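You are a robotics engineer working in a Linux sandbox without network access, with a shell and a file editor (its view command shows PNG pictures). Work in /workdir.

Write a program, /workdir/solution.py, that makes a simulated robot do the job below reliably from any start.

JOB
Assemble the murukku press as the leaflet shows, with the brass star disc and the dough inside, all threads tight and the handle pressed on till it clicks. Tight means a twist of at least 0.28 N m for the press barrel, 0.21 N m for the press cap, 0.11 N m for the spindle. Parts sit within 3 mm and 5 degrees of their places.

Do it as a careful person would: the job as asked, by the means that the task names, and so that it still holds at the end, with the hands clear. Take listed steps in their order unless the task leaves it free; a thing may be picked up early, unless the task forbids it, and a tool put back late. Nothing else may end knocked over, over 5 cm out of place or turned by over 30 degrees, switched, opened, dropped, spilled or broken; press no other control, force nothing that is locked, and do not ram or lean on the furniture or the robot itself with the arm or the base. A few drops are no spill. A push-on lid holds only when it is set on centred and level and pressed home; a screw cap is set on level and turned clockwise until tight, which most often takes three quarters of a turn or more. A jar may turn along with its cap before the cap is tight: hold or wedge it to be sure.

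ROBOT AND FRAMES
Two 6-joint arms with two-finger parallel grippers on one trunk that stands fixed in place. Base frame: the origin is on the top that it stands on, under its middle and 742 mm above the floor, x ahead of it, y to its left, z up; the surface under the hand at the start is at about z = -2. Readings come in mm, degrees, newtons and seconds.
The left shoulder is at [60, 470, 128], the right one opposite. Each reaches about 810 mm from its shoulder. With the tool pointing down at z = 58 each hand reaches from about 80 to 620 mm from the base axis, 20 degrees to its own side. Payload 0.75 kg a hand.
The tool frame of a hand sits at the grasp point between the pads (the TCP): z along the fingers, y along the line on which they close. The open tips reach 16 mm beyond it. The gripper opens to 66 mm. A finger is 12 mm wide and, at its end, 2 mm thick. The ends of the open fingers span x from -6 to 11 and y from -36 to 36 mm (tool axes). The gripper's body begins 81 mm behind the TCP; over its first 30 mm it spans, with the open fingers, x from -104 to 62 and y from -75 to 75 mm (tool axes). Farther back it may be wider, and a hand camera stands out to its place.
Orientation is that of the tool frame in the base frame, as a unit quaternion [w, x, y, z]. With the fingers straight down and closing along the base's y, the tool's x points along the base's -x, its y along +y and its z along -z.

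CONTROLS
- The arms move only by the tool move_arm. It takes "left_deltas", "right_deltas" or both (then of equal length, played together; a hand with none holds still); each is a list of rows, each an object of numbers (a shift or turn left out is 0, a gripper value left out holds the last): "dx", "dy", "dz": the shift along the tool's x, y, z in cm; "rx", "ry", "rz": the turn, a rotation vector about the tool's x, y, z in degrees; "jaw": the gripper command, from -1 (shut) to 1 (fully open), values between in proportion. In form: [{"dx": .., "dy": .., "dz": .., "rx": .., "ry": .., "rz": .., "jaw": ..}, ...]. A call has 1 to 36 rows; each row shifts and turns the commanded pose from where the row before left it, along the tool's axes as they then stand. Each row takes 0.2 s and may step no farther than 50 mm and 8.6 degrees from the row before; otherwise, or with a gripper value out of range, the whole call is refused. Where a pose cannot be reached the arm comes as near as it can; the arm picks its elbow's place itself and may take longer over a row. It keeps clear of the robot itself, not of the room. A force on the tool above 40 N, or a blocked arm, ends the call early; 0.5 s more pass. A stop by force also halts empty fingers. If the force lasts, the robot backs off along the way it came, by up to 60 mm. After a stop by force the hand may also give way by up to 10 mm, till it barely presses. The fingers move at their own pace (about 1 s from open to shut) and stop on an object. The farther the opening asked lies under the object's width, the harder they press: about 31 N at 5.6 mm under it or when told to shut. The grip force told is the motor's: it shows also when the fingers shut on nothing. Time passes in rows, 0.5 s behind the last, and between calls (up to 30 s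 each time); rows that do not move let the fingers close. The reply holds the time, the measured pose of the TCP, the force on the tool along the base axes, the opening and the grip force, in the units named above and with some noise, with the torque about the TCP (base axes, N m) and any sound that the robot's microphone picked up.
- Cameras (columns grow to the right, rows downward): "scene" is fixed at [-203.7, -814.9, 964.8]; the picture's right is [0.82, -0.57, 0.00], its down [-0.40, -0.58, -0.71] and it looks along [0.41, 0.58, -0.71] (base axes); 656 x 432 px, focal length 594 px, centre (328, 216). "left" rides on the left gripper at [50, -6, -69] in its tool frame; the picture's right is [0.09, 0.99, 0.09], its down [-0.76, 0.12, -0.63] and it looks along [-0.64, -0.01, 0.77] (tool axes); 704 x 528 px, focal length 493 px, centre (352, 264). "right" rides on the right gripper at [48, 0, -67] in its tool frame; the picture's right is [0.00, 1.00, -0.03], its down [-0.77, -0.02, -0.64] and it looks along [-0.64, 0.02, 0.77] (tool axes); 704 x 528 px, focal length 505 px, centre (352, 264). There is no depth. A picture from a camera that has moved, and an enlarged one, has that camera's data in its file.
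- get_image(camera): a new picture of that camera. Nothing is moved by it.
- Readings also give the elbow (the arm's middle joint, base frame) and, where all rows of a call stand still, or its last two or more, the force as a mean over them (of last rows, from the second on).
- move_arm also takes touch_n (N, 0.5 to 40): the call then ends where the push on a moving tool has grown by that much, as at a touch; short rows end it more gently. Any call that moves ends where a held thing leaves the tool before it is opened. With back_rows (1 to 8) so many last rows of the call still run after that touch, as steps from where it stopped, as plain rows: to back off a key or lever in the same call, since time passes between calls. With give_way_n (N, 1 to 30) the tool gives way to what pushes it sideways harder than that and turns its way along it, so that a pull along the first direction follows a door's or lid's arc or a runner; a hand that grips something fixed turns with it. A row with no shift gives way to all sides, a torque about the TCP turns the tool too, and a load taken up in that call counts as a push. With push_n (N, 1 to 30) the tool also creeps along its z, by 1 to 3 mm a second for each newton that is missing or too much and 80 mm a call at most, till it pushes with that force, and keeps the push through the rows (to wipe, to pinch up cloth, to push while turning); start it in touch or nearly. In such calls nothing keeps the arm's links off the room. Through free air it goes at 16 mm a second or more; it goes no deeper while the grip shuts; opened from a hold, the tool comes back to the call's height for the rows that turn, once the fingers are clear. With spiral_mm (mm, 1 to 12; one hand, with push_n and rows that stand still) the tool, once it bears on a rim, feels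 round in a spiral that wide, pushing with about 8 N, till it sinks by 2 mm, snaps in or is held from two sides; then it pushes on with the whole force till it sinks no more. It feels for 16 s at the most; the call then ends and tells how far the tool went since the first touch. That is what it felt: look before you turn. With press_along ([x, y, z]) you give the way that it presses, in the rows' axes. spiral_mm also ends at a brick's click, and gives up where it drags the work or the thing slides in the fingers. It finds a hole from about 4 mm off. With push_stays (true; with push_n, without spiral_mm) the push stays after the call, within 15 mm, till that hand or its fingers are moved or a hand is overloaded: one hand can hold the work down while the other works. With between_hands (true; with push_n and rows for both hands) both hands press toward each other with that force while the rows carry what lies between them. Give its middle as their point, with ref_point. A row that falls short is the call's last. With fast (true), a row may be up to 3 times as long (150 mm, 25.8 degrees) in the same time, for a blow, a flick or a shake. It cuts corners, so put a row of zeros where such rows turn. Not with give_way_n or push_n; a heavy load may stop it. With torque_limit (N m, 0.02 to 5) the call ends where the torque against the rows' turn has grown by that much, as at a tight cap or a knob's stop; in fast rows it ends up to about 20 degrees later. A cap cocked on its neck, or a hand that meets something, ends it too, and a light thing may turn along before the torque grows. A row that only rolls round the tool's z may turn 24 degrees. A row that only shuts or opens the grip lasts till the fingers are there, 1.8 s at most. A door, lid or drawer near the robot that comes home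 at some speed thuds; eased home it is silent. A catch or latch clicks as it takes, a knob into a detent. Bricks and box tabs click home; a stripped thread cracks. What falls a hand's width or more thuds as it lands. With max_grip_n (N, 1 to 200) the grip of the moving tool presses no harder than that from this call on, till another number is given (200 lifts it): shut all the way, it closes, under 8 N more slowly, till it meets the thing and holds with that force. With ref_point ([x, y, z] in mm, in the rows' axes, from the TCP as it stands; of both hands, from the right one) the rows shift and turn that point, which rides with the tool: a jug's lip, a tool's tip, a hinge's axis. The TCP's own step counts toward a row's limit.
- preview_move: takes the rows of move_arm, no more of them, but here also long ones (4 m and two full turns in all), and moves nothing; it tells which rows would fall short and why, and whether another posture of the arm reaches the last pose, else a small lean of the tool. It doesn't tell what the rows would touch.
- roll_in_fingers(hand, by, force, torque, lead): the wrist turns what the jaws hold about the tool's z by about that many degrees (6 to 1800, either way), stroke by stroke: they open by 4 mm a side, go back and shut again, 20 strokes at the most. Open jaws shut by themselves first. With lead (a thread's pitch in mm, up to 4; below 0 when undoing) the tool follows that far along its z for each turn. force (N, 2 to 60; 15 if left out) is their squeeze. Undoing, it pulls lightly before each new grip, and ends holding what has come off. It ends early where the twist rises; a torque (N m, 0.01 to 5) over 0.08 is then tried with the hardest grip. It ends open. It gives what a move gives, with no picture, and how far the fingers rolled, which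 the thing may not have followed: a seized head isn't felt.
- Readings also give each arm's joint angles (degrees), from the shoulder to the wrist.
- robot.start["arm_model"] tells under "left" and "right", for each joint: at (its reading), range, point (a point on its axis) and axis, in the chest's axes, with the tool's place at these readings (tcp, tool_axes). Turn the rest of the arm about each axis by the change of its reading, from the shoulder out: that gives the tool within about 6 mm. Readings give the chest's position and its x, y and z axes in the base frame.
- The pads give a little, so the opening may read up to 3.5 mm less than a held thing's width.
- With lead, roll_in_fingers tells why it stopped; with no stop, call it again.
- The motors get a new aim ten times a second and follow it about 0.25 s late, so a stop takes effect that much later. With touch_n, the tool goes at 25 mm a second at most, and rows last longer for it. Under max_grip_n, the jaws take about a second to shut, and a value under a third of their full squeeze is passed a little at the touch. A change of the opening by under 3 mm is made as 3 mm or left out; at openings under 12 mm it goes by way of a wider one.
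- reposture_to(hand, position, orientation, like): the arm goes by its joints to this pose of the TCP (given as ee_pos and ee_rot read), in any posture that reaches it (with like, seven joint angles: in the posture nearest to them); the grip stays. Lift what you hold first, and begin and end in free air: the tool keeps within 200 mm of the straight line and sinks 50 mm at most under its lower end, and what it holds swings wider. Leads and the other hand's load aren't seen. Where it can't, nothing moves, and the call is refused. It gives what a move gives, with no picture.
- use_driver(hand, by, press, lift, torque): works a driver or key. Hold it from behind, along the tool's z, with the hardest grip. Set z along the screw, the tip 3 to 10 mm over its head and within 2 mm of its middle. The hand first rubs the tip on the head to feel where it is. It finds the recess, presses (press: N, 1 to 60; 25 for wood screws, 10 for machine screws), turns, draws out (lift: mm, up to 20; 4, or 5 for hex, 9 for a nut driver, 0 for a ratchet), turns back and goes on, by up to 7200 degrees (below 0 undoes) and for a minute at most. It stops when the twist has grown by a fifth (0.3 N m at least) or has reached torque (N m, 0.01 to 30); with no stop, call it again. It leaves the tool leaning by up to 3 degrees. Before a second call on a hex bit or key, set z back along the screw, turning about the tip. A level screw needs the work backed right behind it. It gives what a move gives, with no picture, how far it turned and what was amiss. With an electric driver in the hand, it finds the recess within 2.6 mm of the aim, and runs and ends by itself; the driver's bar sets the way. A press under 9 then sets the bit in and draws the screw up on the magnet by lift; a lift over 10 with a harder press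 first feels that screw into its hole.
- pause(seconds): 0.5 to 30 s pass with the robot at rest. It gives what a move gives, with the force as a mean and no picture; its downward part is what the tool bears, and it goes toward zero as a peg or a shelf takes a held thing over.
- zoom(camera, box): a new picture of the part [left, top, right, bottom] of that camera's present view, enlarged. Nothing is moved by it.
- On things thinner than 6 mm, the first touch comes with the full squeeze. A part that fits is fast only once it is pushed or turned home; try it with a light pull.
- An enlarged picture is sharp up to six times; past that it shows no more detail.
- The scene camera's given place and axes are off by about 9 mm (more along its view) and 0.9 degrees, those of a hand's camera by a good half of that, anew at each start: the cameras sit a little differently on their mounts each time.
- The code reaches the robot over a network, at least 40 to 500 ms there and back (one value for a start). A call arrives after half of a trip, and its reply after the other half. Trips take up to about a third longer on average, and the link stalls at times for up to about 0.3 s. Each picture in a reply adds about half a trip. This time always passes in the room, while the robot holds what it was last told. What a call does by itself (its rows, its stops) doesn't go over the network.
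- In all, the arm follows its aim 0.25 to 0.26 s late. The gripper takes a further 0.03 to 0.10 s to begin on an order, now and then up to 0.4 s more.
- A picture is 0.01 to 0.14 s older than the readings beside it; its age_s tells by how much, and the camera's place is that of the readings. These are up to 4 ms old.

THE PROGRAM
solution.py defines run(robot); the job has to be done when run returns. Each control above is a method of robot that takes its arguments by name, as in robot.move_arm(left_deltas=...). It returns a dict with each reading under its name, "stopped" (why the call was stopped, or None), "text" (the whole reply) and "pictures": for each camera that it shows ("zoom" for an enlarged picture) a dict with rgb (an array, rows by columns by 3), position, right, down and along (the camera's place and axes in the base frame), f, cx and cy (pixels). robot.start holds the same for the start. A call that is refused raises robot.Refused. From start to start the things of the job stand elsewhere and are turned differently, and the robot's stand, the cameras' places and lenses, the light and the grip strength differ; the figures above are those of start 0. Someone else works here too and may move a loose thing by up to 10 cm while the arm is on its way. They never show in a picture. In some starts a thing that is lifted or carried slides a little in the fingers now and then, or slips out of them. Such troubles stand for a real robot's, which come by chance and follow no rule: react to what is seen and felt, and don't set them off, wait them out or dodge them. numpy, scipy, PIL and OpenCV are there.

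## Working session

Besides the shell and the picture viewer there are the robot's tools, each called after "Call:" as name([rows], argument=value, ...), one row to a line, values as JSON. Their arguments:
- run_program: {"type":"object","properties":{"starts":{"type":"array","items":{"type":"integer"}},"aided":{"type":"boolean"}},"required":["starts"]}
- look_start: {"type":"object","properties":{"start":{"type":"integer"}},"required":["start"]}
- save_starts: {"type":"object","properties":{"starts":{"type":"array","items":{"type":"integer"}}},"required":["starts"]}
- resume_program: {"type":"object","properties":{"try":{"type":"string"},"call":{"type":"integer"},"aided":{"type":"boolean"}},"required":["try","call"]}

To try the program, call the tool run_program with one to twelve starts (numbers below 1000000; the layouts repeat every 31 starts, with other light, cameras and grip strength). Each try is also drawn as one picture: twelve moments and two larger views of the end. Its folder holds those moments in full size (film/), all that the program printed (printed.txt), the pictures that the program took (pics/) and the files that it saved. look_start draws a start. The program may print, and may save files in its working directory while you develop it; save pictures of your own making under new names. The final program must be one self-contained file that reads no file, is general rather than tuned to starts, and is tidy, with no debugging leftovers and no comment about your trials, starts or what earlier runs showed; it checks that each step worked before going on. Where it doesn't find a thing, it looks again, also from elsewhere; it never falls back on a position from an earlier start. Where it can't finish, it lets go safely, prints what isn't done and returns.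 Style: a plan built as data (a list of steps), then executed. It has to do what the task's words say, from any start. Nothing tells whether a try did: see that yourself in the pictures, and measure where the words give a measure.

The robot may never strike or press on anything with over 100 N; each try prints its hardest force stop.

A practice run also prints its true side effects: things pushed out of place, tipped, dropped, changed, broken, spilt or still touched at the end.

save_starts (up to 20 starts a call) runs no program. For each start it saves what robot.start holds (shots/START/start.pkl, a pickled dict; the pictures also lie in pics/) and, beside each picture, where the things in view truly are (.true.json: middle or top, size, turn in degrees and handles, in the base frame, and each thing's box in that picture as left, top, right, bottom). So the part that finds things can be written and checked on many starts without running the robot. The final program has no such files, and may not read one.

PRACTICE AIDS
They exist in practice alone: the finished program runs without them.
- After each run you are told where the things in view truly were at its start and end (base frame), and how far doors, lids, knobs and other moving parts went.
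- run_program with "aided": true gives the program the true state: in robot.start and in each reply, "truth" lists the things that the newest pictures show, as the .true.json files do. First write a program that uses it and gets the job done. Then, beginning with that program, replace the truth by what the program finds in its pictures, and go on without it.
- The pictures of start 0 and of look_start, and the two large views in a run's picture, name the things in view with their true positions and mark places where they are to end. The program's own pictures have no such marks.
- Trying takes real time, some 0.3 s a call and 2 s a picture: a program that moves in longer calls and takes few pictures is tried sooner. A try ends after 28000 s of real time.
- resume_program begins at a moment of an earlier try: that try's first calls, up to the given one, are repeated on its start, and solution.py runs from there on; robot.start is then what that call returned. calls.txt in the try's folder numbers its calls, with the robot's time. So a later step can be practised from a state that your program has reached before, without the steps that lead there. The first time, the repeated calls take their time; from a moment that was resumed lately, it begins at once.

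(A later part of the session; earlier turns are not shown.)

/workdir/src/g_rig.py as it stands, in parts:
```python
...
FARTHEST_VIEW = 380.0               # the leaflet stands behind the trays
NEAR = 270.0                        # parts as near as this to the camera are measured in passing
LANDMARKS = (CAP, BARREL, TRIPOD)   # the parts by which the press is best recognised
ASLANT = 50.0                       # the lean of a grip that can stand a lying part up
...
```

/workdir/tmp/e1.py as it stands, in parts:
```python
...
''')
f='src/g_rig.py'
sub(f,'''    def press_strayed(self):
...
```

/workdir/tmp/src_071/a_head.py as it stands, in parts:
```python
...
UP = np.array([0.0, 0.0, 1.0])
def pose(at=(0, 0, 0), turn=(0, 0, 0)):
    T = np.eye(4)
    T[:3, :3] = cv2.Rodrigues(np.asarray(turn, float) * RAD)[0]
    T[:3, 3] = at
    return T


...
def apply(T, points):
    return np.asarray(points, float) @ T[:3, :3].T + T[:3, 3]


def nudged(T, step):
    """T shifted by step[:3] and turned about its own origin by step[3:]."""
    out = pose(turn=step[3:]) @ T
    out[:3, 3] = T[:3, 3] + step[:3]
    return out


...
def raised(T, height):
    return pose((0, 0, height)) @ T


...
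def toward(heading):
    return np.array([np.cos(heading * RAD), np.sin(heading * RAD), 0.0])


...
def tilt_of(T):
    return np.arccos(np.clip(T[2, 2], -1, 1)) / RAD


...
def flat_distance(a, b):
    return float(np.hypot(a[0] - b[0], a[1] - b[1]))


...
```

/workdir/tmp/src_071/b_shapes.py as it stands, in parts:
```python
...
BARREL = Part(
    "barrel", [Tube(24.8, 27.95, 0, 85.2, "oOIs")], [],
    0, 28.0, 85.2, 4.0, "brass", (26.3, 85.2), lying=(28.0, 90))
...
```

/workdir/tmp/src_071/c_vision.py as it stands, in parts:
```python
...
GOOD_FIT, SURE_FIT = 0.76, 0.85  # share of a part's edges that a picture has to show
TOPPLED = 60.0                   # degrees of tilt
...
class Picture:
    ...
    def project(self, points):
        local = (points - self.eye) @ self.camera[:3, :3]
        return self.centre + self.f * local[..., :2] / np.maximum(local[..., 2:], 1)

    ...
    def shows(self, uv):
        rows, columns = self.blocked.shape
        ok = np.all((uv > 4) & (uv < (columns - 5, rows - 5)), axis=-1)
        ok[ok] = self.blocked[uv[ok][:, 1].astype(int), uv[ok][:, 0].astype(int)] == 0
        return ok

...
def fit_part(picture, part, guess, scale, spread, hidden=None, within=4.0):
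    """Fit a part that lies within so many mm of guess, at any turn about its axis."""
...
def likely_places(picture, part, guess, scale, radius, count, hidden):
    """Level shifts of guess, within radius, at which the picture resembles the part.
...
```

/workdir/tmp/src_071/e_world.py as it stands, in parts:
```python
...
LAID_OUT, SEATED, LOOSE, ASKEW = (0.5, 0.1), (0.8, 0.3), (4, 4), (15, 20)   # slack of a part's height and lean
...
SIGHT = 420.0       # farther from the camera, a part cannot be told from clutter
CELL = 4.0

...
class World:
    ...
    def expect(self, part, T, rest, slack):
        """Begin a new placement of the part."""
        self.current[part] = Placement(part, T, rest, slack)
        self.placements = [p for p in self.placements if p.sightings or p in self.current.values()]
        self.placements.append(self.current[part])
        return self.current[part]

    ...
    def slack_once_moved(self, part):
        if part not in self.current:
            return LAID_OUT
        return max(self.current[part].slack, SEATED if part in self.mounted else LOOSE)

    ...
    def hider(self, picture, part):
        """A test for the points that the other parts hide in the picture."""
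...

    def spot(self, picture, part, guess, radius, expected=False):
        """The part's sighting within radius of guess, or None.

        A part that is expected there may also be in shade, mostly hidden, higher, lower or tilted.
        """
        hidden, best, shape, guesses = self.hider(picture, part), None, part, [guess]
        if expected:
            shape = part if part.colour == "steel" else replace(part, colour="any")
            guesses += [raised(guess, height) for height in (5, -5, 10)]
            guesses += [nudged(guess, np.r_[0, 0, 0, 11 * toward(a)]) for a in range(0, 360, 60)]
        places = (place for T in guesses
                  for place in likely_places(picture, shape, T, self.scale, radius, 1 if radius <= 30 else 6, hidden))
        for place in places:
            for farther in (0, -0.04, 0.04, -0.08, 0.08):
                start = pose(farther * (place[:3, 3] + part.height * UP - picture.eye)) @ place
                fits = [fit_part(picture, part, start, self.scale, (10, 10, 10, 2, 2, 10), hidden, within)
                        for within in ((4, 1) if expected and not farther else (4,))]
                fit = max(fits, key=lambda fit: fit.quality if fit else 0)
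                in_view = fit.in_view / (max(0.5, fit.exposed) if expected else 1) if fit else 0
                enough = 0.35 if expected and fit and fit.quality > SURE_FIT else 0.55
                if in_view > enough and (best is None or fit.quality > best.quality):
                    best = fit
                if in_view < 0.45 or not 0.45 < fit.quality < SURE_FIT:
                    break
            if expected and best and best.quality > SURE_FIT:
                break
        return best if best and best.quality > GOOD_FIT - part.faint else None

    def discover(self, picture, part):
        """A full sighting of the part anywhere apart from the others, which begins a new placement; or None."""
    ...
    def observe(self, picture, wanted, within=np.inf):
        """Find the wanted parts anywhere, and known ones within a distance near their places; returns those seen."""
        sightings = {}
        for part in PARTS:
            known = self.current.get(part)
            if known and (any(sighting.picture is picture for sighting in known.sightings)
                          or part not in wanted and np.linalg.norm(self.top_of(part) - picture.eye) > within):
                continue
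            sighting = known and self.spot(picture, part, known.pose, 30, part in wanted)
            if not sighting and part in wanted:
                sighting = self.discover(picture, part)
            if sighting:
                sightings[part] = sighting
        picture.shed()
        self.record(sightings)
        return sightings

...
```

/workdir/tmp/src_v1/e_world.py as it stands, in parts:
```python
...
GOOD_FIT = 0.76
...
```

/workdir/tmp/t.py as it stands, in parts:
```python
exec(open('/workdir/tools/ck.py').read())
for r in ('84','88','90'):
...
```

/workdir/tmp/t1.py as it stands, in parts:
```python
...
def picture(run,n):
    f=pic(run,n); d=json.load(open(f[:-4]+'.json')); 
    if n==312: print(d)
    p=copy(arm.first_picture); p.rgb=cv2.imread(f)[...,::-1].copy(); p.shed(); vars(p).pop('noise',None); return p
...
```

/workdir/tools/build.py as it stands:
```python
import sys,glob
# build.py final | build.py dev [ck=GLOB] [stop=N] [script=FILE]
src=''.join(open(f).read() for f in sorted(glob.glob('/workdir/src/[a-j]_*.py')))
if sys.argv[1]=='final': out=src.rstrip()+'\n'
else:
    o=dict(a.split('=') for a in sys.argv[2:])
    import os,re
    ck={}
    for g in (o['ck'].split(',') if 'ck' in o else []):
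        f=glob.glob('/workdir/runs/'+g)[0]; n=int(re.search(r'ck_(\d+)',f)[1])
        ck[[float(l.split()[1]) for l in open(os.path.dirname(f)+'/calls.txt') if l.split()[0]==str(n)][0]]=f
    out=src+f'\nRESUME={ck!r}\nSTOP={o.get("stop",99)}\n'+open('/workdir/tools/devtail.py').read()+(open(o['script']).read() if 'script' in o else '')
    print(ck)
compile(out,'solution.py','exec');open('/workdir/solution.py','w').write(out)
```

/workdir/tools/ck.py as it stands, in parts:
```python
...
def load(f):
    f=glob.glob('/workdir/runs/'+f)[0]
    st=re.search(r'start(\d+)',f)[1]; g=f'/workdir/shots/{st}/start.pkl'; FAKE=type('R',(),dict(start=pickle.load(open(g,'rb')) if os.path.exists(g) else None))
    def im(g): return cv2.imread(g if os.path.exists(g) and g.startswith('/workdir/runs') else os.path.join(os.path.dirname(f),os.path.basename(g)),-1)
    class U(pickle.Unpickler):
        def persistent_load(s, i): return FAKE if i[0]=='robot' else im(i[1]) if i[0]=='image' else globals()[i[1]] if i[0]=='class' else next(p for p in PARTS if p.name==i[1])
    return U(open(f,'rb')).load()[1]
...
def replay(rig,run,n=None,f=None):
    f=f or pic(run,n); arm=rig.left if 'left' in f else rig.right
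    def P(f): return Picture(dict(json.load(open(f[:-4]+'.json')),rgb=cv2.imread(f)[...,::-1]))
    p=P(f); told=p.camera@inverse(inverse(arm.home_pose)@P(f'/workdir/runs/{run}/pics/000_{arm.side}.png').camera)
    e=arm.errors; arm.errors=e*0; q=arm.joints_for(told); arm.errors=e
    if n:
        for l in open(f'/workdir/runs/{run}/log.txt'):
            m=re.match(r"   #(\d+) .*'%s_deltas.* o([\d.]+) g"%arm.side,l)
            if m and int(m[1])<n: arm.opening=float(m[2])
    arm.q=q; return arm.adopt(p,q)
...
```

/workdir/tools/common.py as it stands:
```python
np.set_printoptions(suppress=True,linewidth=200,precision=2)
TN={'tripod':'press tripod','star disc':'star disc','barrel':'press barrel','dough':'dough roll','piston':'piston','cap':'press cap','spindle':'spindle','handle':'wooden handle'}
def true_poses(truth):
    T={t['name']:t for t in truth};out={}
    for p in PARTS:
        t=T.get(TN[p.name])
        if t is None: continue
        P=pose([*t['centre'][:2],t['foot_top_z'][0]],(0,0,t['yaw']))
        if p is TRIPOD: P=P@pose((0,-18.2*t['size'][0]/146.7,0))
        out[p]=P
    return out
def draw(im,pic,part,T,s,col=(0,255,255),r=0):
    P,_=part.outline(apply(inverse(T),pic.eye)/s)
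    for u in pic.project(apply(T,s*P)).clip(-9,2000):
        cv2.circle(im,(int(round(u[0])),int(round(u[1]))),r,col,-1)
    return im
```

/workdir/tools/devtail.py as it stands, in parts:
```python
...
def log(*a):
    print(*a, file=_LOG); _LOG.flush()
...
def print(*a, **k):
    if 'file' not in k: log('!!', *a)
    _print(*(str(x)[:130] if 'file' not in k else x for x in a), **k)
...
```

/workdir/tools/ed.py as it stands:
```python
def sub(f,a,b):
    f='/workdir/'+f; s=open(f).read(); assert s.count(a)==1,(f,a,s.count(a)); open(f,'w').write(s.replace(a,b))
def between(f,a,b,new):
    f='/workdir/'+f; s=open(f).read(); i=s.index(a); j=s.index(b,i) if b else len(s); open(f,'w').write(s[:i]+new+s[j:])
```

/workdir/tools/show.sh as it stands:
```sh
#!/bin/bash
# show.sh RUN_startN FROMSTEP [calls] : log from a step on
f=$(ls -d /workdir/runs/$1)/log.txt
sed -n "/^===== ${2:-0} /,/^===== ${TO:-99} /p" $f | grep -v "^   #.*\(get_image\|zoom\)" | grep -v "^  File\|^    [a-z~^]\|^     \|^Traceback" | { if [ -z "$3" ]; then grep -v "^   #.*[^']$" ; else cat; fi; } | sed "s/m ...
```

View /workdir/tmp/m.png

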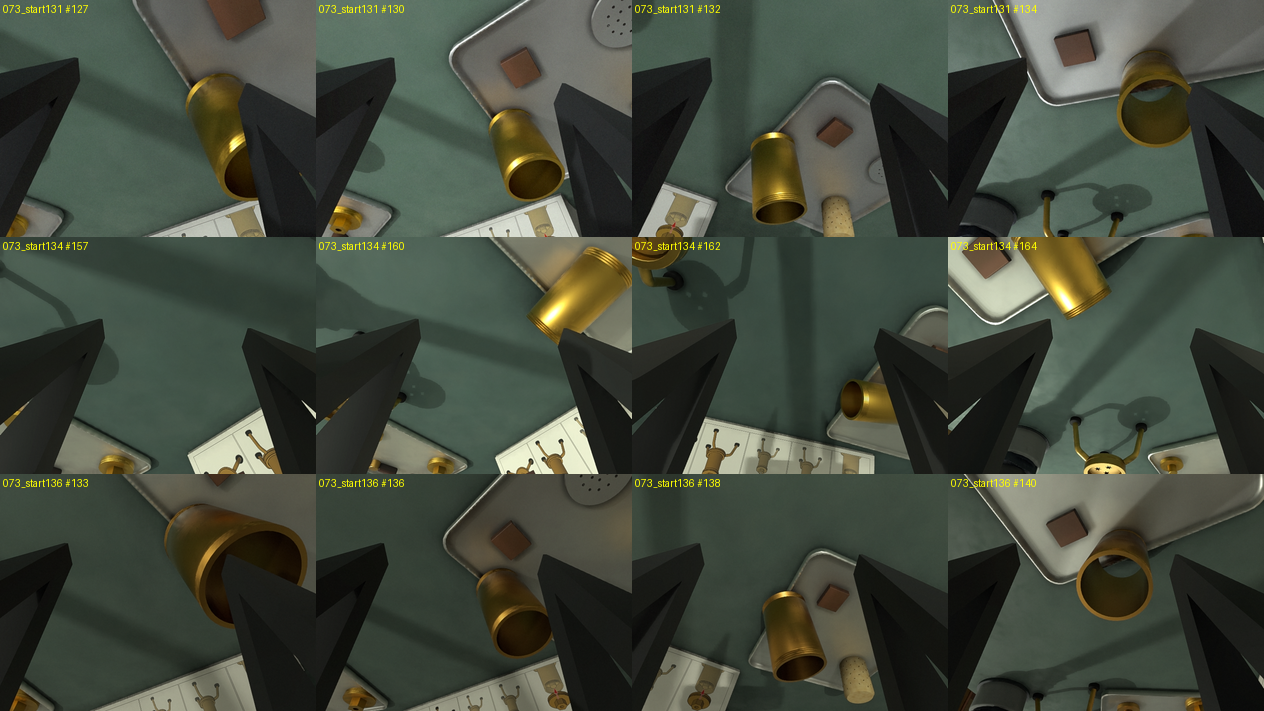

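```bash
cd /workdir && cat tools/lib.py && python - <<'E'
exec(open('tools/ed.py').read())
between('src/e_world.py','    def discover','    def track','''    def discover(self, picture, part):
        """A full sighting of the part anywhere apart from the others, which begins a new placement; or None."""
        others = [other.at for other in self.current.values() if other.part is not part]
        for rest, sighting in self.glimpses(picture, part):
            if sighting and min(sighting.in_view, sighting.quality) > 0.7:
                at = sighting.pose[:3, 3]
                apart = tilt_of(sighting.pose) > TOPPLED or all(np.linalg.norm(at - other) > 25 for other in others)
                if apart and np.linalg.norm(at - picture.eye) < SIGHT:
                    self.expect(part, sighting.pose, rest, self.slack_once_moved(part))
                    return sighting
        return None

    def glimpses(self, picture, part):
        """For each way in which the part may rest, its height and its best sighting in the whole picture."""
        known = self.current.get(part)
        stances = [(known.rest if known and not known.toppled else part.rest, 0)]
        if known and part.lying and part not in self.mounted:
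            stances.append((self.scale * part.lying[0] + 2, part.lying[1]))
        guesses = {rest: pose((300, 0, self.table + rest), (0, tilt, 0)) for rest, tilt in stances}
        for rest, guess in guesses.items():
            yield rest, self.spot(picture, part, guess, 510)
        if known and known.slack == ASKEW:
            for rest, guess in guesses.items():
                for place in likely_places(picture, part, guess, self.scale, 510, 3, self.hider(picture, part)):
                    leaning = self.spot(picture, part, raised(place, 4), 30, expected=True)
                    if leaning and leaning.quality > SURE_FIT - part.faint:
                        yield rest, leaning

''')
E
cat > tools/leantest.py <<'E'
exec(open('/workdir/tools/ck.py').read())
import time,copy as cp
for run,ck,true in (('073_start131','ck_0127_miss*',(366,150,48,12)),('073_start134','ck_0157_miss*',(319,191,35,100)),('073_start136','ck_0133_miss*',(353,236,51,14))):
    rig=load(run+'/'+ck); W=rig.world; n0=int(ck[3:7]); known=W.current[BARREL]
    ns=[int(n) for n in re.findall(r'MISSED barrel (\d+)',open(f'/workdir/runs/{run}/log.txt').read()) if int(n)>=n0][:15]
    for n in ns:
        p=replay(rig,run,n); W.current[BARREL]=known; t=time.time()
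        s=W.discover(p,BARREL); uv=p.project(np.array(true[:3],float))
        print(run[-3:],n,'vis',int(p.shows(uv[None])[0]),'%.1fs'%(time.time()-t),('q %.2f v %.2f'%(s.quality,s.in_view),(apply(s.pose,W.scale*42.6*UP)-true[:3]).round(0),round(tilt_of(s.pose))) if s else None)
E
python tools/leantest.py
```

```text
import os
os.environ['OMP_NUM_THREADS']='1';os.environ['OPENBLAS_NUM_THREADS']='1'
import sys,glob,pickle,time,json
sys.path.insert(0,'/workdir/tools')
from montage import montage
for _f in sorted(glob.glob('/workdir/src/[a-j]_*.py')): exec(compile(open(_f).read(),_f,'exec'))
exec(open('/workdir/tools/common.py').read())
Still running in the background as job /tmp/bash_jobs.1000/ddde5bacb6a6 (pid 22193).
```

```bash
cat /tmp/bash_jobs.1000/ddde5bacb6a6/stdout | tail -40; cat /tmp/bash_jobs.1000/ddde5bacb6a6/stderr; top -bn1 | head -12
```

```text
import os
os.environ['OMP_NUM_THREADS']='1';os.environ['OPENBLAS_NUM_THREADS']='1'
import sys,glob,pickle,time,json
sys.path.insert(0,'/workdir/tools')
from montage import montage
for _f in sorted(glob.glob('/workdir/src/[a-j]_*.py')): exec(compile(open(_f).read(),_f,'exec'))
exec(open('/workdir/tools/common.py').read())
top - 17:39:08 up 1 day, 57 min,  0 users,  load average: 1.07, 1.05, 2.11
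Tasks: 83 total, 2 running, 81 sleep, 0 d-sleep, 0 stopped, 0 zombie
%Cpu(s): 50.0 us,  2.4 sy,  0.0 ni, 45.2 id,  0.0 wa,  0.0 hi,  0.0 si,  2.4 st 
MiB Mem :   3984.7 total,   3197.7 free,    567.5 used,    483.0 buff/cache     
MiB Swap:      0.0 total,      0.0 free,      0.0 used.   3417.2 avail Mem 

  PID USER      PR  NI    VIRT    RES    SHR S  %CPU  %MEM     TIME+ COMMAND
22198 agent     20   0  636640 254616  52696 R  99.1   6.2  10:02.97 python3.13
    1 root      10 -10   67924  14984  10016 S   0.0   0.4   8:06.43 process_a+
    2 root      20   0       0      0      0 S   0.0   0.0   0:00.03 kthreadd
    3 root      20   0       0      0      0 S   0.0   0.0   0:00.00 pool_work+
    4 root       0 -20       0      0      0 I   0.0   0.0   0:00.00 kworker/R+
```

```bash
cd /workdir && kill -- -$(cat /tmp/bash_jobs.1000/ddde5bacb6a6/pid); sed -i 's/\[:15\]/[:int(sys.argv[1])]/' tools/leantest.py; timeout 500 python -u -m cProfile -o tmp/prof tools/leantest.py 4; python -c "
import pstats; pstats.Stats('tmp/prof').sort_stats('cumtime').print_stats(22)" | cut -c1-130 | tail -26
```

```text
131 127 vis 1 20.9s None
131 130 vis 1 11.6s ('q 0.94 v 1.00', array([ 4., -4., -1.]), 12)
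131 132 vis 1 11.2s ('q 0.94 v 1.00', array([ 4., -5., -0.]), 12)
131 134 vis 1 9.5s ('q 0.96 v 0.85', array([ 5., -4., -0.]), 12)
134 157 vis 0 17.9s ('q 0.87 v 0.81', array([ 179., -303.,  -14.]), 104)
134 160 vis 1 24.4s ('q 0.89 v 0.78', array([ 2.,  1., -0.]), 81)
134 162 vis 1 23.5s ('q 0.90 v 0.80', array([ 2.,  2., -0.]), 80)
134 164 vis 1 25.3s None
136 133 vis 1 9.0s ('q 0.98 v 0.80', array([-1.,  4.,  2.]), 15)
136 136 vis 1 12.2s ('q 0.97 v 0.86', array([-1.,  4.,  2.]), 15)
136 138 vis 1 11.3s ('q 0.92 v 1.00', array([-0.,  4.,  2.]), 15)
136 140 vis 1 10.4s ('q 0.98 v 1.00', array([-0.,  5.,  3.]), 15)

   ncalls  tottime  percall  cumtime  percall filename:lineno(function)
    411/1    0.007    0.000  189.302  189.302 {built-in method builtins.exec}
        1    0.003    0.003  189.302  189.302 tools/leantest.py:1(<module>)
       12    0.000    0.000  187.222   15.602 /workdir/src/e_world.py:135(discover)
       49    0.002    0.000  187.220    3.821 /workdir/src/e_world.py:147(glimpses)
      341   18.161    0.053  160.849    0.472 /workdir/src/c_vision.py:185(likely_places)
       57    0.018    0.000  142.859    2.506 /workdir/src/e_world.py:107(spot)
      490    0.006    0.000  116.497    0.238 /workdir/src/e_world.py:117(<genexpr>)
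    47082   29.901    0.001   45.574    0.001 /workdir/src/c_vision.py:71(shows)
   275277   37.249    0.000   37.347    0.000 /workdir/src/c_vision.py:53(project)
    12909    0.714    0.000   35.427    0.003 /workdir/src/e_world.py:98(hidden)
   103272    0.590    0.000   33.499    0.000 /workdir/src/b_shapes.py:171(hides)
  2272064   29.212    0.000   29.212    0.000 {method 'reduce' of 'numpy.ufunc' objects}
      890    0.012    0.000   26.324    0.030 /workdir/src/c_vision.py:164(fit_part)
      890    0.740    0.001   26.302    0.030 /workdir/src/c_vision.py:135(fit_outline)
   219453    9.627    0.000   18.359    0.000 /workdir/src/b_shapes.py:50(hides)
    65319    0.152    0.000   13.625    0.000 /workdir/src/c_vision.py:14(sample)
    41730    3.703    0.000   12.958    0.000 /workdir/src/c_vision.py:114(has_colour)
    65319   12.765    0.000   12.765    0.000 {remap}
    77454    3.844    0.000   11.551    0.000 /workdir/src/b_shapes.py:97(hides)
```

```bash
cd /workdir && python - <<'E'
exec(open('tools/ed.py').read())
between('src/e_world.py','    def spot','    def track','''    def best_sighting(self, picture, part, places, expected=False):
        """The part's best sighting at one of these poses, or None; one that is expected may be mostly hidden."""
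        hidden, best = self.hider(picture, part), None
        for place in places:
            for farther in (0, -0.04, 0.04, -0.08, 0.08):
                start = pose(farther * (place[:3, 3] + part.height * UP - picture.eye)) @ place
                fits = [fit_part(picture, part, start, self.scale, (10, 10, 10, 2, 2, 10), hidden, within)
                        for within in ((4, 1) if expected and not farther else (4,))]
                fit = max(fits, key=lambda fit: fit.quality if fit else 0)
                in_view = fit.in_view / (max(0.5, fit.exposed) if expected else 1) if fit else 0
                enough = 0.35 if expected and fit and fit.quality > SURE_FIT else 0.55
                if in_view > enough and (best is None or fit.quality > best.quality):
                    best = fit
                if in_view < 0.45 or not 0.45 < fit.quality < SURE_FIT:
                    break
            if expected and best and best.quality > SURE_FIT:
                break
        return best if best and best.quality > GOOD_FIT - part.faint else None

    def spot(self, picture, part, guess, expected):
        """The part's sighting near guess, or None; one that is expected may be in shade, higher, lower or tilted."""
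        hidden, shape, guesses = self.hider(picture, part), part, [guess]
        if expected:
            shape = part if part.colour == "steel" else replace(part, colour="any")
            guesses += [raised(guess, height) for height in (5, -5, 10)]
            guesses += [nudged(guess, np.r_[0, 0, 0, 11 * toward(a)]) for a in range(0, 360, 60)]
        places = (place for T in guesses for place in likely_places(picture, shape, T, self.scale, 30, 1, hidden))
        return self.best_sighting(picture, part, places, expected)

    def glimpses(self, picture, part):
        """Sightings of the part anywhere in the picture: standing, lying or, after a fall, leaning on something."""
        known, hidden = self.current.get(part), self.hider(picture, part)
        stances = [(known.rest if known and not known.toppled else part.rest, 0)]
        if known and part.lying and part not in self.mounted:
            stances.append((self.scale * part.lying[0] + 2, part.lying[1]))
        for rest, tilt in stances:
            guess = pose((300, 0, self.table + rest), (0, tilt, 0))
            places = likely_places(picture, part, guess, self.scale, 510, 6, hidden)
            yield rest, self.best_sighting(picture, part, places)
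            for place in places[:3]:
                if known and known.slack == ASKEW and np.linalg.norm(place[:3, 3] - picture.eye) < NEAR:
                    leaning = self.spot(picture, part, raised(place, 4), expected=True)
                    if leaning and leaning.quality > SURE_FIT - part.faint:
                        yield rest, leaning

    def discover(self, picture, part):
        """A full sighting of the part anywhere apart from the others, which begins a new placement; or None."""
        others = [other.at for other in self.current.values() if other.part is not part]
        for rest, sighting in self.glimpses(picture, part):
            if sighting and min(sighting.in_view, sighting.quality) > 0.7:
                at = sighting.pose[:3, 3]
                apart = tilt_of(sighting.pose) > TOPPLED or all(np.linalg.norm(at - other) > 25 for other in others)
                if apart and np.linalg.norm(at - picture.eye) < SIGHT:
                    self.expect(part, sighting.pose, rest, self.slack_once_moved(part))
                    return sighting
        return None

''')
sub('src/e_world.py','self.spot(picture, part, known.pose, 30, part in wanted)','self.spot(picture, part, known.pose, part in wanted)')
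sub('src/e_world.py','CELL = 4.0','NEAR = 270.0        # as near as this, it can be measured in passing\nCELL = 4.0')
sub('src/g_rig.py','NEAR = 270.0                        # parts as near as this to the camera are measured in passing\n','')
E
grep -n "spot(" src/*.py tools/devtail.py; timeout 560 python -u tools/leantest.py 10
```

```text
src/e_world.py:127:    def spot(self, picture, part, guess, expected):
src/e_world.py:149:                    leaning = self.spot(picture, part, raised(place, 4), expected=True)
src/e_world.py:194:            sighting = known and self.spot(picture, part, known.pose, part in wanted)
131 127 vis 1 9.8s None
131 130 vis 1 9.1s None
131 132 vis 1 8.5s None
131 134 vis 1 1.1s ('q 0.96 v 0.85', array([ 5., -4., -0.]), 12)
131 136 vis 1 8.7s None
131 138 vis 1 8.7s None
131 140 vis 0 8.0s None
131 142 vis 0 8.4s None
131 144 vis 1 8.1s None
131 146 vis 1 9.5s None
134 157 vis 0 6.6s None
134 160 vis 1 12.4s ('q 0.89 v 0.78', array([ 2.,  1., -0.]), 81)
134 162 vis 1 9.0s None
134 164 vis 1 11.6s None
134 166 vis 1 12.3s ('q 0.91 v 1.00', array([1., 2., 0.]), 82)
134 168 vis 1 8.9s None
134 170 vis 0 7.9s None
134 172 vis 0 7.5s None
134 174 vis 1 10.1s None
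134 176 vis 1 7.7s None
136 133 vis 1 1.0s ('q 0.98 v 0.80', array([-1.,  4.,  2.]), 15)
136 136 vis 1 11.4s None
136 138 vis 1 9.1s None
136 140 vis 1 0.9s ('q 0.98 v 1.00', array([-0.,  5.,  3.]), 15)
136 142 vis 1 10.7s None
136 144 vis 1 0.9s ('q 0.86 v 1.00', array([0., 4., 1.]), 14)
136 146 vis 0 8.4s None
136 148 vis 1 9.5s None
136 150 vis 0 8.5s None
136 152 vis 0 6.3s None
```

```bash
cd /workdir && python - <<'E'
exec(open('tools/ed.py').read())
sub('src/e_world.py','np.linalg.norm(place[:3, 3] - picture.eye) < NEAR:','flat_distance(place[:3, 3], known.at) < 200:')
sub('src/e_world.py','NEAR = 270.0        # as near as this, it can be measured in passing\n','')
sub('src/g_rig.py','LANDMARKS = ','NEAR = 270.0                        # parts as near as this to the camera are measured in passing\nLANDMARKS = ')
E
timeout 560 python -u tools/leantest.py 10
```

```text
131 127 vis 1 10.5s None
131 130 vis 1 1.4s ('q 0.94 v 1.00', array([ 4., -4., -1.]), 12)
131 132 vis 1 1.3s ('q 0.94 v 1.00', array([ 4., -5., -0.]), 12)
131 134 vis 1 1.1s ('q 0.96 v 0.85', array([ 5., -4., -0.]), 12)
131 136 vis 1 1.4s ('q 0.98 v 1.00', array([ 4., -4., -1.]), 12)
131 138 vis 1 1.0s ('q 0.99 v 1.00', array([ 5., -5., -0.]), 12)
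131 140 vis 0 8.6s None
131 142 vis 0 8.8s None
131 144 vis 1 12.9s None
131 146 vis 1 1.1s ('q 0.93 v 0.91', array([ 4., -4., -0.]), 12)
134 157 vis 0 8.9s None
134 160 vis 1 13.0s ('q 0.89 v 0.78', array([ 2.,  1., -0.]), 81)
134 162 vis 1 11.3s ('q 0.90 v 0.80', array([ 2.,  2., -0.]), 80)
134 164 vis 1 14.6s None
134 166 vis 1 13.3s ('q 0.91 v 1.00', array([1., 2., 0.]), 82)
134 168 vis 1 10.2s ('q 0.88 v 0.88', array([1., 1., 1.]), 80)
134 170 vis 0 11.7s None
134 172 vis 0 9.6s None
134 174 vis 1 13.3s None
134 176 vis 1 12.9s None
136 133 vis 1 1.0s ('q 0.98 v 0.80', array([-1.,  4.,  2.]), 15)
136 136 vis 1 1.2s ('q 0.97 v 0.86', array([-1.,  4.,  2.]), 15)
136 138 vis 1 1.1s ('q 0.92 v 1.00', array([-0.,  4.,  2.]), 15)
136 140 vis 1 1.0s ('q 0.98 v 1.00', array([-0.,  5.,  3.]), 15)
136 142 vis 1 1.3s ('q 0.95 v 1.00', array([-0.,  4.,  3.]), 15)
136 144 vis 1 1.0s ('q 0.86 v 1.00', array([0., 4., 1.]), 14)
136 146 vis 0 8.2s None
136 148 vis 1 13.8s None
136 150 vis 0 8.6s None
136 152 vis 0 10.4s None
```

```bash
cd /workdir && W=170 tools/show.sh 073_start135 11 | grep -v "settled\|seen" | head -12; grep -n "get_image" runs/073_start135/log.txt | tail -20 | awk '{printf $2" "}'; echo; TO=6 W=170 tools/show.sh 073_start130 5 | grep -v "settled\|seen\|checkp" | head -40;  TO=2 W=170 tools/show.sh 073_start128 1 | grep -v "settled\|seen\|checkp" | head -20
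```

```text
===== 11 set the handle on the spindle
SABOTAGE handle 12 [231.8 -215.69 66.69] lies [242.0, -248.0, 11.0] 94
!! set the handle on the spindle: sabotage
 MISSED handle 825
 MISSED handle 828
 MISSED handle 833
!! set the handle on the spindle: the fingers have missed the handle
 MISSED handle 852
 MISSED handle 855
!! set the handle on the spindle: the fingers have missed the handle
 MISSED handle 868
 MISSED handle 871
#857 #859 #868 #871 #873 #875 #885 #888 #890 #897 #900 #902 #910 #913 #915 #917 #926 #929 #931 #933 
===== 5 put the dough into the barrel
SABOTAGE dough 12 [238.86 39.48 32.84] lies [250.0, 147.0, 17.0] 90
!! put the dough into the barrel: sabotage
 MISSED dough 301
 LOAD dough foot [39.65 -.01 41.93] lean [-44.1 .13] moved [0.27 .16 .77] q 1.0 1.0 2 vs truth (([7.18, 3.31, .38]), 1)
 DIP 3.7 [0.04 1.11 -2.9 ]
 DOUGHREL believed [178.74 141.58 -127.55] [0.09 -.49] true (([180., 141., -84.]), 1)
!! put the dough into the barrel: stopped in row 10 (left hand): the held thing left the tool; the commanded pose is now the measured one
 MISSED dough 343
 MOVED piston [259.0, -277.0, 7.0] [309.0, -289.0, 7.0] 0
 LOAD dough foot [-29.99 1.67 39.29] lean [42.03 -1.44] moved [9.46 -.19 10.74] q .42 .87 42 vs truth (([10.73, 2.48, 12.2 ]), 112)
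 DIP 3.5 [-.6 -.2 -2.29]
 DOUGHREL believed [138.9 -47.25 -135.01] [57.29 -.29] true (([136., -47., -92.]), 92)
 LOAD dough foot [-39.66 .33 29.28] lean [51.81 -.11] moved [0. . .] q .18 .7 253 vs truth (([-1.27, 3.54, 31.94]), 150)
!! put the dough into the barrel: stopped in row 7 (right hand): the held thing left the tool; the commanded pose is now the measured one
 LOAD dough foot [23.41 .21 54.43] lean [-26.23 -.11] moved [0.49 -.57 -.7 ] q .97 .97 2 vs truth (([8.88, .89, 1.45]), 179)
 LOAD dough foot [23.45 .17 54.41] lean [-26.26 -.05] moved [0.04 -.05 -.02] q .97 .97 2 vs truth (([8.46, 1.18, 1.56]), 179)
 LOAD dough foot [23.49 .17 54.38] lean [-26.28 -.04] moved [0.04 . -.03] q .97 .97 2 vs truth (([8.68, 1.17, 1.23]), 180)
 DRIFT [0. .] [0.91] offset [-.11 -.19 5.91]
 DIP 13.9 [0.41 .41 -15.29]
 DOUGHREL believed [-.19 -.39 -7.36] [-.12 -.09] true (([0., ., 36.]), 180)
 MOVED dough roll [149.0, -83.0, 141.0] [149.0, -82.0, 91.0] 180
 INSPECT dough proud 2.46 tilt 2.0 [158. -78.42 63.66] moved [0.31 2.34] vs truth (([8.69, 2.6 , 2.65]), 180) tripod yaw 139.0
 DOUGHEND [0. 1. -14.]
===== 6 lay the piston on the dough
===== 1 stand the tripod within reach
 DIP 1.0 [0.1 -.08 -.01]
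 MOVED press tripod [134.0, -103.0, 39.0] [180.0, -18.0, 39.0] 0
 INSPECT tripod proud -.29 tilt .3 [183.14 3.03 -1.72] moved [47.14 87.03] vs truth (([-1.66, 1.98, 1.28]), 0) tripod yaw 166.0
!! stand the tripod within reach: the tripod does not stand where it should
 DIP 6.1 [-.83 .06 -2.16]
 MOVED press tripod [133.0, -106.0, 42.0] [133.0, -107.0, 39.0] 0
 INSPECT tripod proud -.55 tilt .2 [132.01 -85.99 -1.84] moved [-3.99 -1.99] vs truth (([-.68, 1.41, 1.16]), 0) tripod yaw -179.0
===== 2 lay the star disc into the ring
```

```bash
cd /workdir && ls && ls runs | tail -20 && cat dev/drop3.py && wc -l src/*.py
```

```text
dev
pics
runs
shots
solution.py
src
start0
tmp
tools
071_start119
071_start120
071_start121
071_start122
071_start123
071_start124
071_start125
071_start126
071_start127
071_start128
071_start129
072_start128
073_start128
073_start130
073_start131
073_start132
073_start133
073_start134
073_start135
073_start136

import random as _rd
_send = Arm.send
_DROPPED = {}
PLANNED = {BARREL: 2, DOUGH: 1, SPINDLE: 1, CAP: 1, HANDLE: 1}
def _sd(self, rows, **o):
    L = self.load
    if not _DROPPED: _rd.seed(int(1e5 * RIG[0].world.scale) + int(self.home[0] * 10)); _DROPPED[0] = 0
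    if L and not o and len(rows) > 8 and not getattr(L, 'went', 0):
        L.went = 1
        if _DROPPED.get(L.part, 0) < PLANNED.get(L.part, 0) and L.grip is GRIPS[L.part]:
            _DROPPED[L.part] = _DROPPED.get(L.part, 0) + 1
            k = _rd.randint(3, min(len(rows) - 3, 15))
            rows = [dict(r) for r in rows[:k + 2]]
            rows[k - 1]['jaw'] = float(min(1, 2 * (L.scale * L.grip.width + 10) / 66 - 1))
            with suppress(Stopped): _send(self, rows)
            self.take_readings(self.robot.pause(seconds=1))
            self.robot.reposture_to(hand=self.side, position=self.reading("ee_pos").tolist(), orientation=self.reading("ee_rot").tolist(), like=self.reading("joint angles").tolist())
            self.aim, self.commanded, self.drive = self.q.copy(), self.chain(self.q)[0], np.zeros(6)
            self.set_opening(0); self.robot.get_image(camera='scene')
            t = self.robot.truth[TN[L.part.name]]
            log('SABOTAGE', L.part.name, k, apply(self.tool, L.foot), 'lies', t['centre'], t['tilt'])
            raise Stopped('sabotage')
    return _send(self, rows, **o)
Arm.send = _sd
_print0 = _print
def _print(*a, **k):
    if 'file' in k or 'sabotage' not in str(a[0]): _print0(*a, **k)
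   129 src/a_head.py
   244 src/b_shapes.py
   241 src/c_vision.py
   445 src/d_arm.py
   300 src/e_world.py
    86 src/f_site.py
   338 src/g_rig.py
   293 src/h_steps.py
    70 src/i_plan.py
    42 src/kin0.py
    90 src/vis0.py
  2278 total
```

```bash
cd /workdir && diff -r tmp/src_071 src | head -300
```

```text
diff -r tmp/src_071/d_arm.py src/d_arm.py
39c39
<         return replace(self, lean=lean, behind=-lean / 15)
---
>         return replace(self, lean=lean, behind=-5 * np.sin(lean * RAD))
diff -r tmp/src_071/e_world.py src/e_world.py
107,118c107,109
<     def spot(self, picture, part, guess, radius, expected=False):
<         """The part's sighting within radius of guess, or None.
< 
<         A part that is expected there may also be in shade, mostly hidden, higher, lower or tilted.
<         """
<         hidden, best, shape, guesses = self.hider(picture, part), None, part, [guess]
<         if expected:
<             shape = part if part.colour == "steel" else replace(part, colour="any")
<             guesses += [raised(guess, height) for height in (5, -5, 10)]
<             guesses += [nudged(guess, np.r_[0, 0, 0, 11 * toward(a)]) for a in range(0, 360, 60)]
<         places = (place for T in guesses
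<                   for place in likely_places(picture, shape, T, self.scale, radius, 1 if radius <= 30 else 6, hidden))
---
>     def best_sighting(self, picture, part, places, expected=False):
>         """The part's best sighting at one of these poses, or None; one that is expected may be mostly hidden."""
>         hidden, best = self.hider(picture, part), None
135,138c126,138
<     def discover(self, picture, part):
<         """A full sighting of the part anywhere apart from the others, which begins a new placement; or None."""
<         known = self.current.get(part)
<         others = [other.at for other in self.current.values() if other is not known]
---
>     def spot(self, picture, part, guess, expected):
>         """The part's sighting near guess, or None; one that is expected may be in shade, higher, lower or tilted."""
>         hidden, shape, guesses = self.hider(picture, part), part, [guess]
>         if expected:
>             shape = part if part.colour == "steel" else replace(part, colour="any")
>             guesses += [raised(guess, height) for height in (5, -5, 10)]
>             guesses += [nudged(guess, np.r_[0, 0, 0, 11 * toward(a)]) for a in range(0, 360, 60)]
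>         places = (place for T in guesses for place in likely_places(picture, shape, T, self.scale, 30, 1, hidden))
>         return self.best_sighting(picture, part, places, expected)
> 
>     def glimpses(self, picture, part):
>         """Sightings of the part anywhere in the picture: standing, lying or, after a fall, leaning on something."""
>         known, hidden = self.current.get(part), self.hider(picture, part)
143c143,155
<             sighting = self.spot(picture, part, pose((300, 0, self.table + rest), (0, tilt, 0)), 510)
---
>             guess = pose((300, 0, self.table + rest), (0, tilt, 0))
>             places = likely_places(picture, part, guess, self.scale, 510, 6, hidden)
>             yield rest, self.best_sighting(picture, part, places)
>             for place in places[:3]:
>                 if known and known.slack == ASKEW and flat_distance(place[:3, 3], known.at) < 200:
>                     leaning = self.spot(picture, part, raised(place, 4), expected=True)
>                     if leaning and leaning.quality > SURE_FIT - part.faint:
>                         yield rest, leaning
> 
>     def discover(self, picture, part):
>         """A full sighting of the part anywhere apart from the others, which begins a new placement; or None."""
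>         others = [other.at for other in self.current.values() if other.part is not part]
>         for rest, sighting in self.glimpses(picture, part):
146c158
<                 apart = tilt or all(np.linalg.norm(at - other) > 25 for other in others)
---
>                 apart = tilt_of(sighting.pose) > TOPPLED or all(np.linalg.norm(at - other) > 25 for other in others)
181c193
<             sighting = known and self.spot(picture, part, known.pose, 30, part in wanted)
---
>             sighting = known and self.spot(picture, part, known.pose, part in wanted)
diff -r tmp/src_071/f_site.py src/f_site.py
8a9,14
> def mast_gap(points):
>     """How far some points stay from the robot's mast, which leans back."""
>     x, y, z = points.T
>     return np.hypot(x + np.maximum(0, z - 40) / 3, y).min() - 50
> 
> 
diff -r tmp/src_071/g_rig.py src/g_rig.py
137,138c137,139
<             overlap = 0 if part in world.mounted else max(0, -clearance(apply(T, cloud)))
<             cramp = CELL * sum(room(apply(T, cloud)) < berth for berth, room in headrooms.items())
---
>             hand = apply(T, cloud)
>             overlap = 0 if part in world.mounted else max(0, -clearance(hand), 3 * (8 - mast_gap(hand)))
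>             cramp = CELL * sum(room(hand) < berth for berth, room in headrooms.items())
144,148c145,149
<         """A toppled part is taken aslant, so that it can be stood up, or failing that from straight above."""
<         placed, scale, cost = self.world.current[part].pose, self.world.scale, self.awkwardness(arm, part)
<         grips = map(grip.aslant, (ASLANT, -ASLANT, -65, 90, -90)) if self.world.current[part].toppled else [grip]
<         poses = [T for option in grips for T in option.tool_poses(placed, scale)]
<         return easiest(poses, lambda T: cost(T) + 80 * (abs(T[:3, 2] @ placed[:3, 2]) < 0.1))
---
>         """A toppled part is taken aslant from its top's side, so that it can be stood up, or failing that anyhow."""
>         seen, cost = self.world.current[part], self.awkwardness(arm, part)
>         grips = map(grip.aslant, (ASLANT, -ASLANT, -65, 90, -90, 125, -125)) if seen.toppled else [grip]
>         poses = [T for option in grips for T in option.tool_poses(seen.pose, self.world.scale)]
>         return easiest(poses, lambda T: cost(T) + 90 * (T[:3, 2] @ seen.pose[:3, 2] > -0.1))
```

```bash
cd /workdir && python tools/build.py dev script=dev/drop3.py && wc -l solution.py
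```

```text
{}
2379 solution.py
```

Call:
run_program(starts=[131,134,136], aided=true)

```text
start 131: the program ran to its end; ended at 1533 s after 795 calls; force stops 2, the hardest at 44 N; side effects: none; picture: runs/074_start131/film.png
truly, at the start (base frame, mm): press tripod middle [364.0, -21.0, 34.0], turned 149.0 degrees; star disc middle [314.0, 204.0, 9.0], turned -108.0 degrees; dough roll middle [444.0, 280.0, 29.0], turned 92.0 degrees; piston middle [151.0, -239.0, 11.0], turned -106.0 degrees; press barrel middle [440.0, 153.0, 43.0], turned -60.0 degrees; press cap middle [318.0, -232.0, 13.0], turned 121.0 degrees; spindle middle [347.0, -316.0, 49.0], turned -111.0 degrees; disc tray middle [386.0, 236.0, 1.0], turned -103.0 degrees; noodle disc middle [332.0, 300.0, 9.0], turned -103.0 degrees; spindle tray middle [261.0, -275.0, 12.0], turned -79.0 degrees; murukku press leaflet middle [596.0, -117.0, 127.0], turned -98.0 degrees
truly, at the end (base frame, mm): press tripod middle [134.0, -90.0, 34.0], turned 120.0 degrees; dough roll middle [149.0, -85.0, 95.0], turned -143.0 degrees; press barrel middle [150.0, -81.0, 110.0], turned 159.0 degrees; press cap middle [150.0, -81.0, 160.0], turned -133.0 degrees; spindle middle [150.0, -81.0, 200.0], turned 14.0 degrees; wooden handle middle [150.0, -81.0, 248.0], turned 80.0 degrees; noodle disc middle [332.0, 300.0, 9.0], turned -103.0 degrees; spindle tray middle [261.0, -275.0, 12.0], turned -79.0 degrees; disc tray middle [386.0, 236.0, 1.0], turned -103.0 degrees; napkin middle [229.0, -608.0, 18.0], its own corners [[232.0, -590.0, -5.0], [204.0, -705.0, 3.0], [237.0, -727.0, -5.0], [322.0, -504.0, -5.0]], 30% lying open; murukku press leaflet middle [596.0, -117.0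, 127.0], turned -98.0 degrees
stand the tripod within reach: stopped in row 11 (right hand): the held thing left the tool; the commanded pose is now the measure
lay the star disc into the ring: stopped in row 10 (left hand): the held thing left the tool; the commanded pose is now the measur
set the spindle into the cap: stopped in row 2 (right hand): the force on the tool passed its limit at 44 N (the readings are from
set the spindle into the cap: stopped in row 2 (right hand): the force on the tool passed its limit at 40 N (the readings are from
ok 795 calls; real 1982 s

start 134: the program ran to its end; ended at 1108 s after 497 calls; force stops 0; side effects: none; picture: runs/074_start134/film.png
truly, at the start (base frame, mm): press tripod middle [306.0, 5.0, 35.0], turned 115.0 degrees; star disc middle [252.0, 248.0, 12.0], turned -79.0 degrees; dough roll middle [382.0, 349.0, 31.0], turned 20.0 degrees; piston middle [217.0, -220.0, 14.0], turned -57.0 degrees; press barrel middle [389.0, 207.0, 43.0], turned -29.0 degrees; press cap middle [386.0, -245.0, 15.0], turned 38.0 degrees; spindle middle [374.0, -330.0, 49.0], turned -63.0 degrees; wooden handle middle [260.0, -333.0, 11.0], turned 180.0 degrees; disc tray middle [331.0, 290.0, 5.0], turned -98.0 degrees; spindle tray middle [298.0, -281.0, 15.0], turned -99.0 degrees; noodle disc middle [266.0, 353.0, 12.0], turned -98.0 degrees; murukku press leaflet middle [573.0, 61.0, 131.0], turned -94.0 degrees
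truly, at the end (base frame, mm): press tripod middle [147.0, -88.0, 35.0], turned 133.0 degrees; dough roll middle [377.0, 345.0, 31.0], turned 17.0 degrees; piston middle [217.0, -220.0, 14.0], turned -57.0 degrees; press barrel middle [159.0, -76.0, 105.0], turned 87.0 degrees; press cap middle [386.0, -245.0, 15.0], turned 38.0 degrees; spindle middle [374.0, -330.0, 49.0], turned -63.0 degrees; wooden handle middle [260.0, -333.0, 11.0], turned 180.0 degrees; noodle disc middle [266.0, 353.0, 12.0], turned -98.0 degrees; spindle tray middle [298.0, -281.0, 15.0], turned -99.0 degrees; disc tray middle [331.0, 290.0, 5.0], turned -98.0 degrees; napkin middle [252.0, -527.0, 22.0], its own corners [[254.0, -509.0, -1.0], [234.0, -626.0, 7.0], [269.0, -645.0, -1.0], [337.0, -417.0, -1.0]], 30% lying open
set the barrel into the ring: the barrel does not sit right
put the dough into the barrel: the dough has been moved
put the dough into the barrel: the dough has been moved
put the dough into the barrel: the dough has been moved
put the dough into the barrel: the dough has been moved
put the dough into the barrel: the dough has been moved
put the dough into the barrel: the dough has been moved
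put the dough into the barrel: the dough has been moved
Not done: put the dough into the barrel

start 136: the program ran to its end; ended at 1797 s after 894 calls; force stops 3, the hardest at 59 N; side effects: none; picture: runs/074_start136/film.png
truly, at the start (base frame, mm): press tripod middle [406.0, 44.0, 36.0], turned -127.0 degrees; star disc middle [313.0, 280.0, 9.0], turned 77.0 degrees; dough roll middle [421.0, 394.0, 30.0], turned 55.0 degrees; piston middle [232.0, -154.0, 12.0], turned -141.0 degrees; press barrel middle [451.0, 279.0, 45.0], turned -77.0 degrees; press cap middle [389.0, -188.0, 14.0], turned 20.0 degrees; spindle middle [317.0, -328.0, 52.0], turned 53.0 degrees; wooden handle middle [225.0, -264.0, 9.0], turned 170.0 degrees; disc tray middle [376.0, 329.0, 1.0], turned -87.0 degrees; noodle disc middle [305.0, 376.0, 9.0], turned -87.0 degrees; spindle tray middle [284.0, -228.0, 13.0], turned -114.0 degrees; murukku press leaflet middle [618.0, 8.0, 128.0], turned -96.0 degrees
truly, at the end (base frame, mm): press tripod middle [126.0, -111.0, 36.0], turned 177.0 degrees; dough roll middle [127.0, -91.0, 100.0], turned 9.0 degrees; press barrel middle [127.0, -92.0, 115.0], turned 91.0 degrees; press cap middle [127.0, -92.0, 168.0], turned 164.0 degrees; spindle middle [127.0, -92.0, 210.0], turned -42.0 degrees; wooden handle middle [127.0, -92.0, 259.0], turned -100.0 degrees; noodle disc middle [305.0, 376.0, 9.0], turned -87.0 degrees; spindle tray middle [285.0, -228.0, 13.0], turned -114.0 degrees; disc tray middle [376.0, 330.0, 1.0], turned -87.0 degrees; napkin middle [256.0, -523.0, 18.0], its own corners [[260.0, -505.0, -5.0], [233.0, -621.0, 3.0], [268.0, -642.0, -5.0], [347.0, -417.0, -5.0]], 30%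 lying open
set the barrel into the ring: stopped in row 2 (left hand): the force on the tool passed its limit at 59 N (the readings are from 
set the barrel into the ring: stopped in row 2 (left hand): the force on the tool passed its limit at 48 N (the readings are from 
set the barrel into the ring: stopped in row 2 (left hand): the force on the tool passed its limit at 54 N (the readings are from 
set the cap on the barrel: the cap does not find its place on the barrel
ok 894 calls; real 2349 s
```

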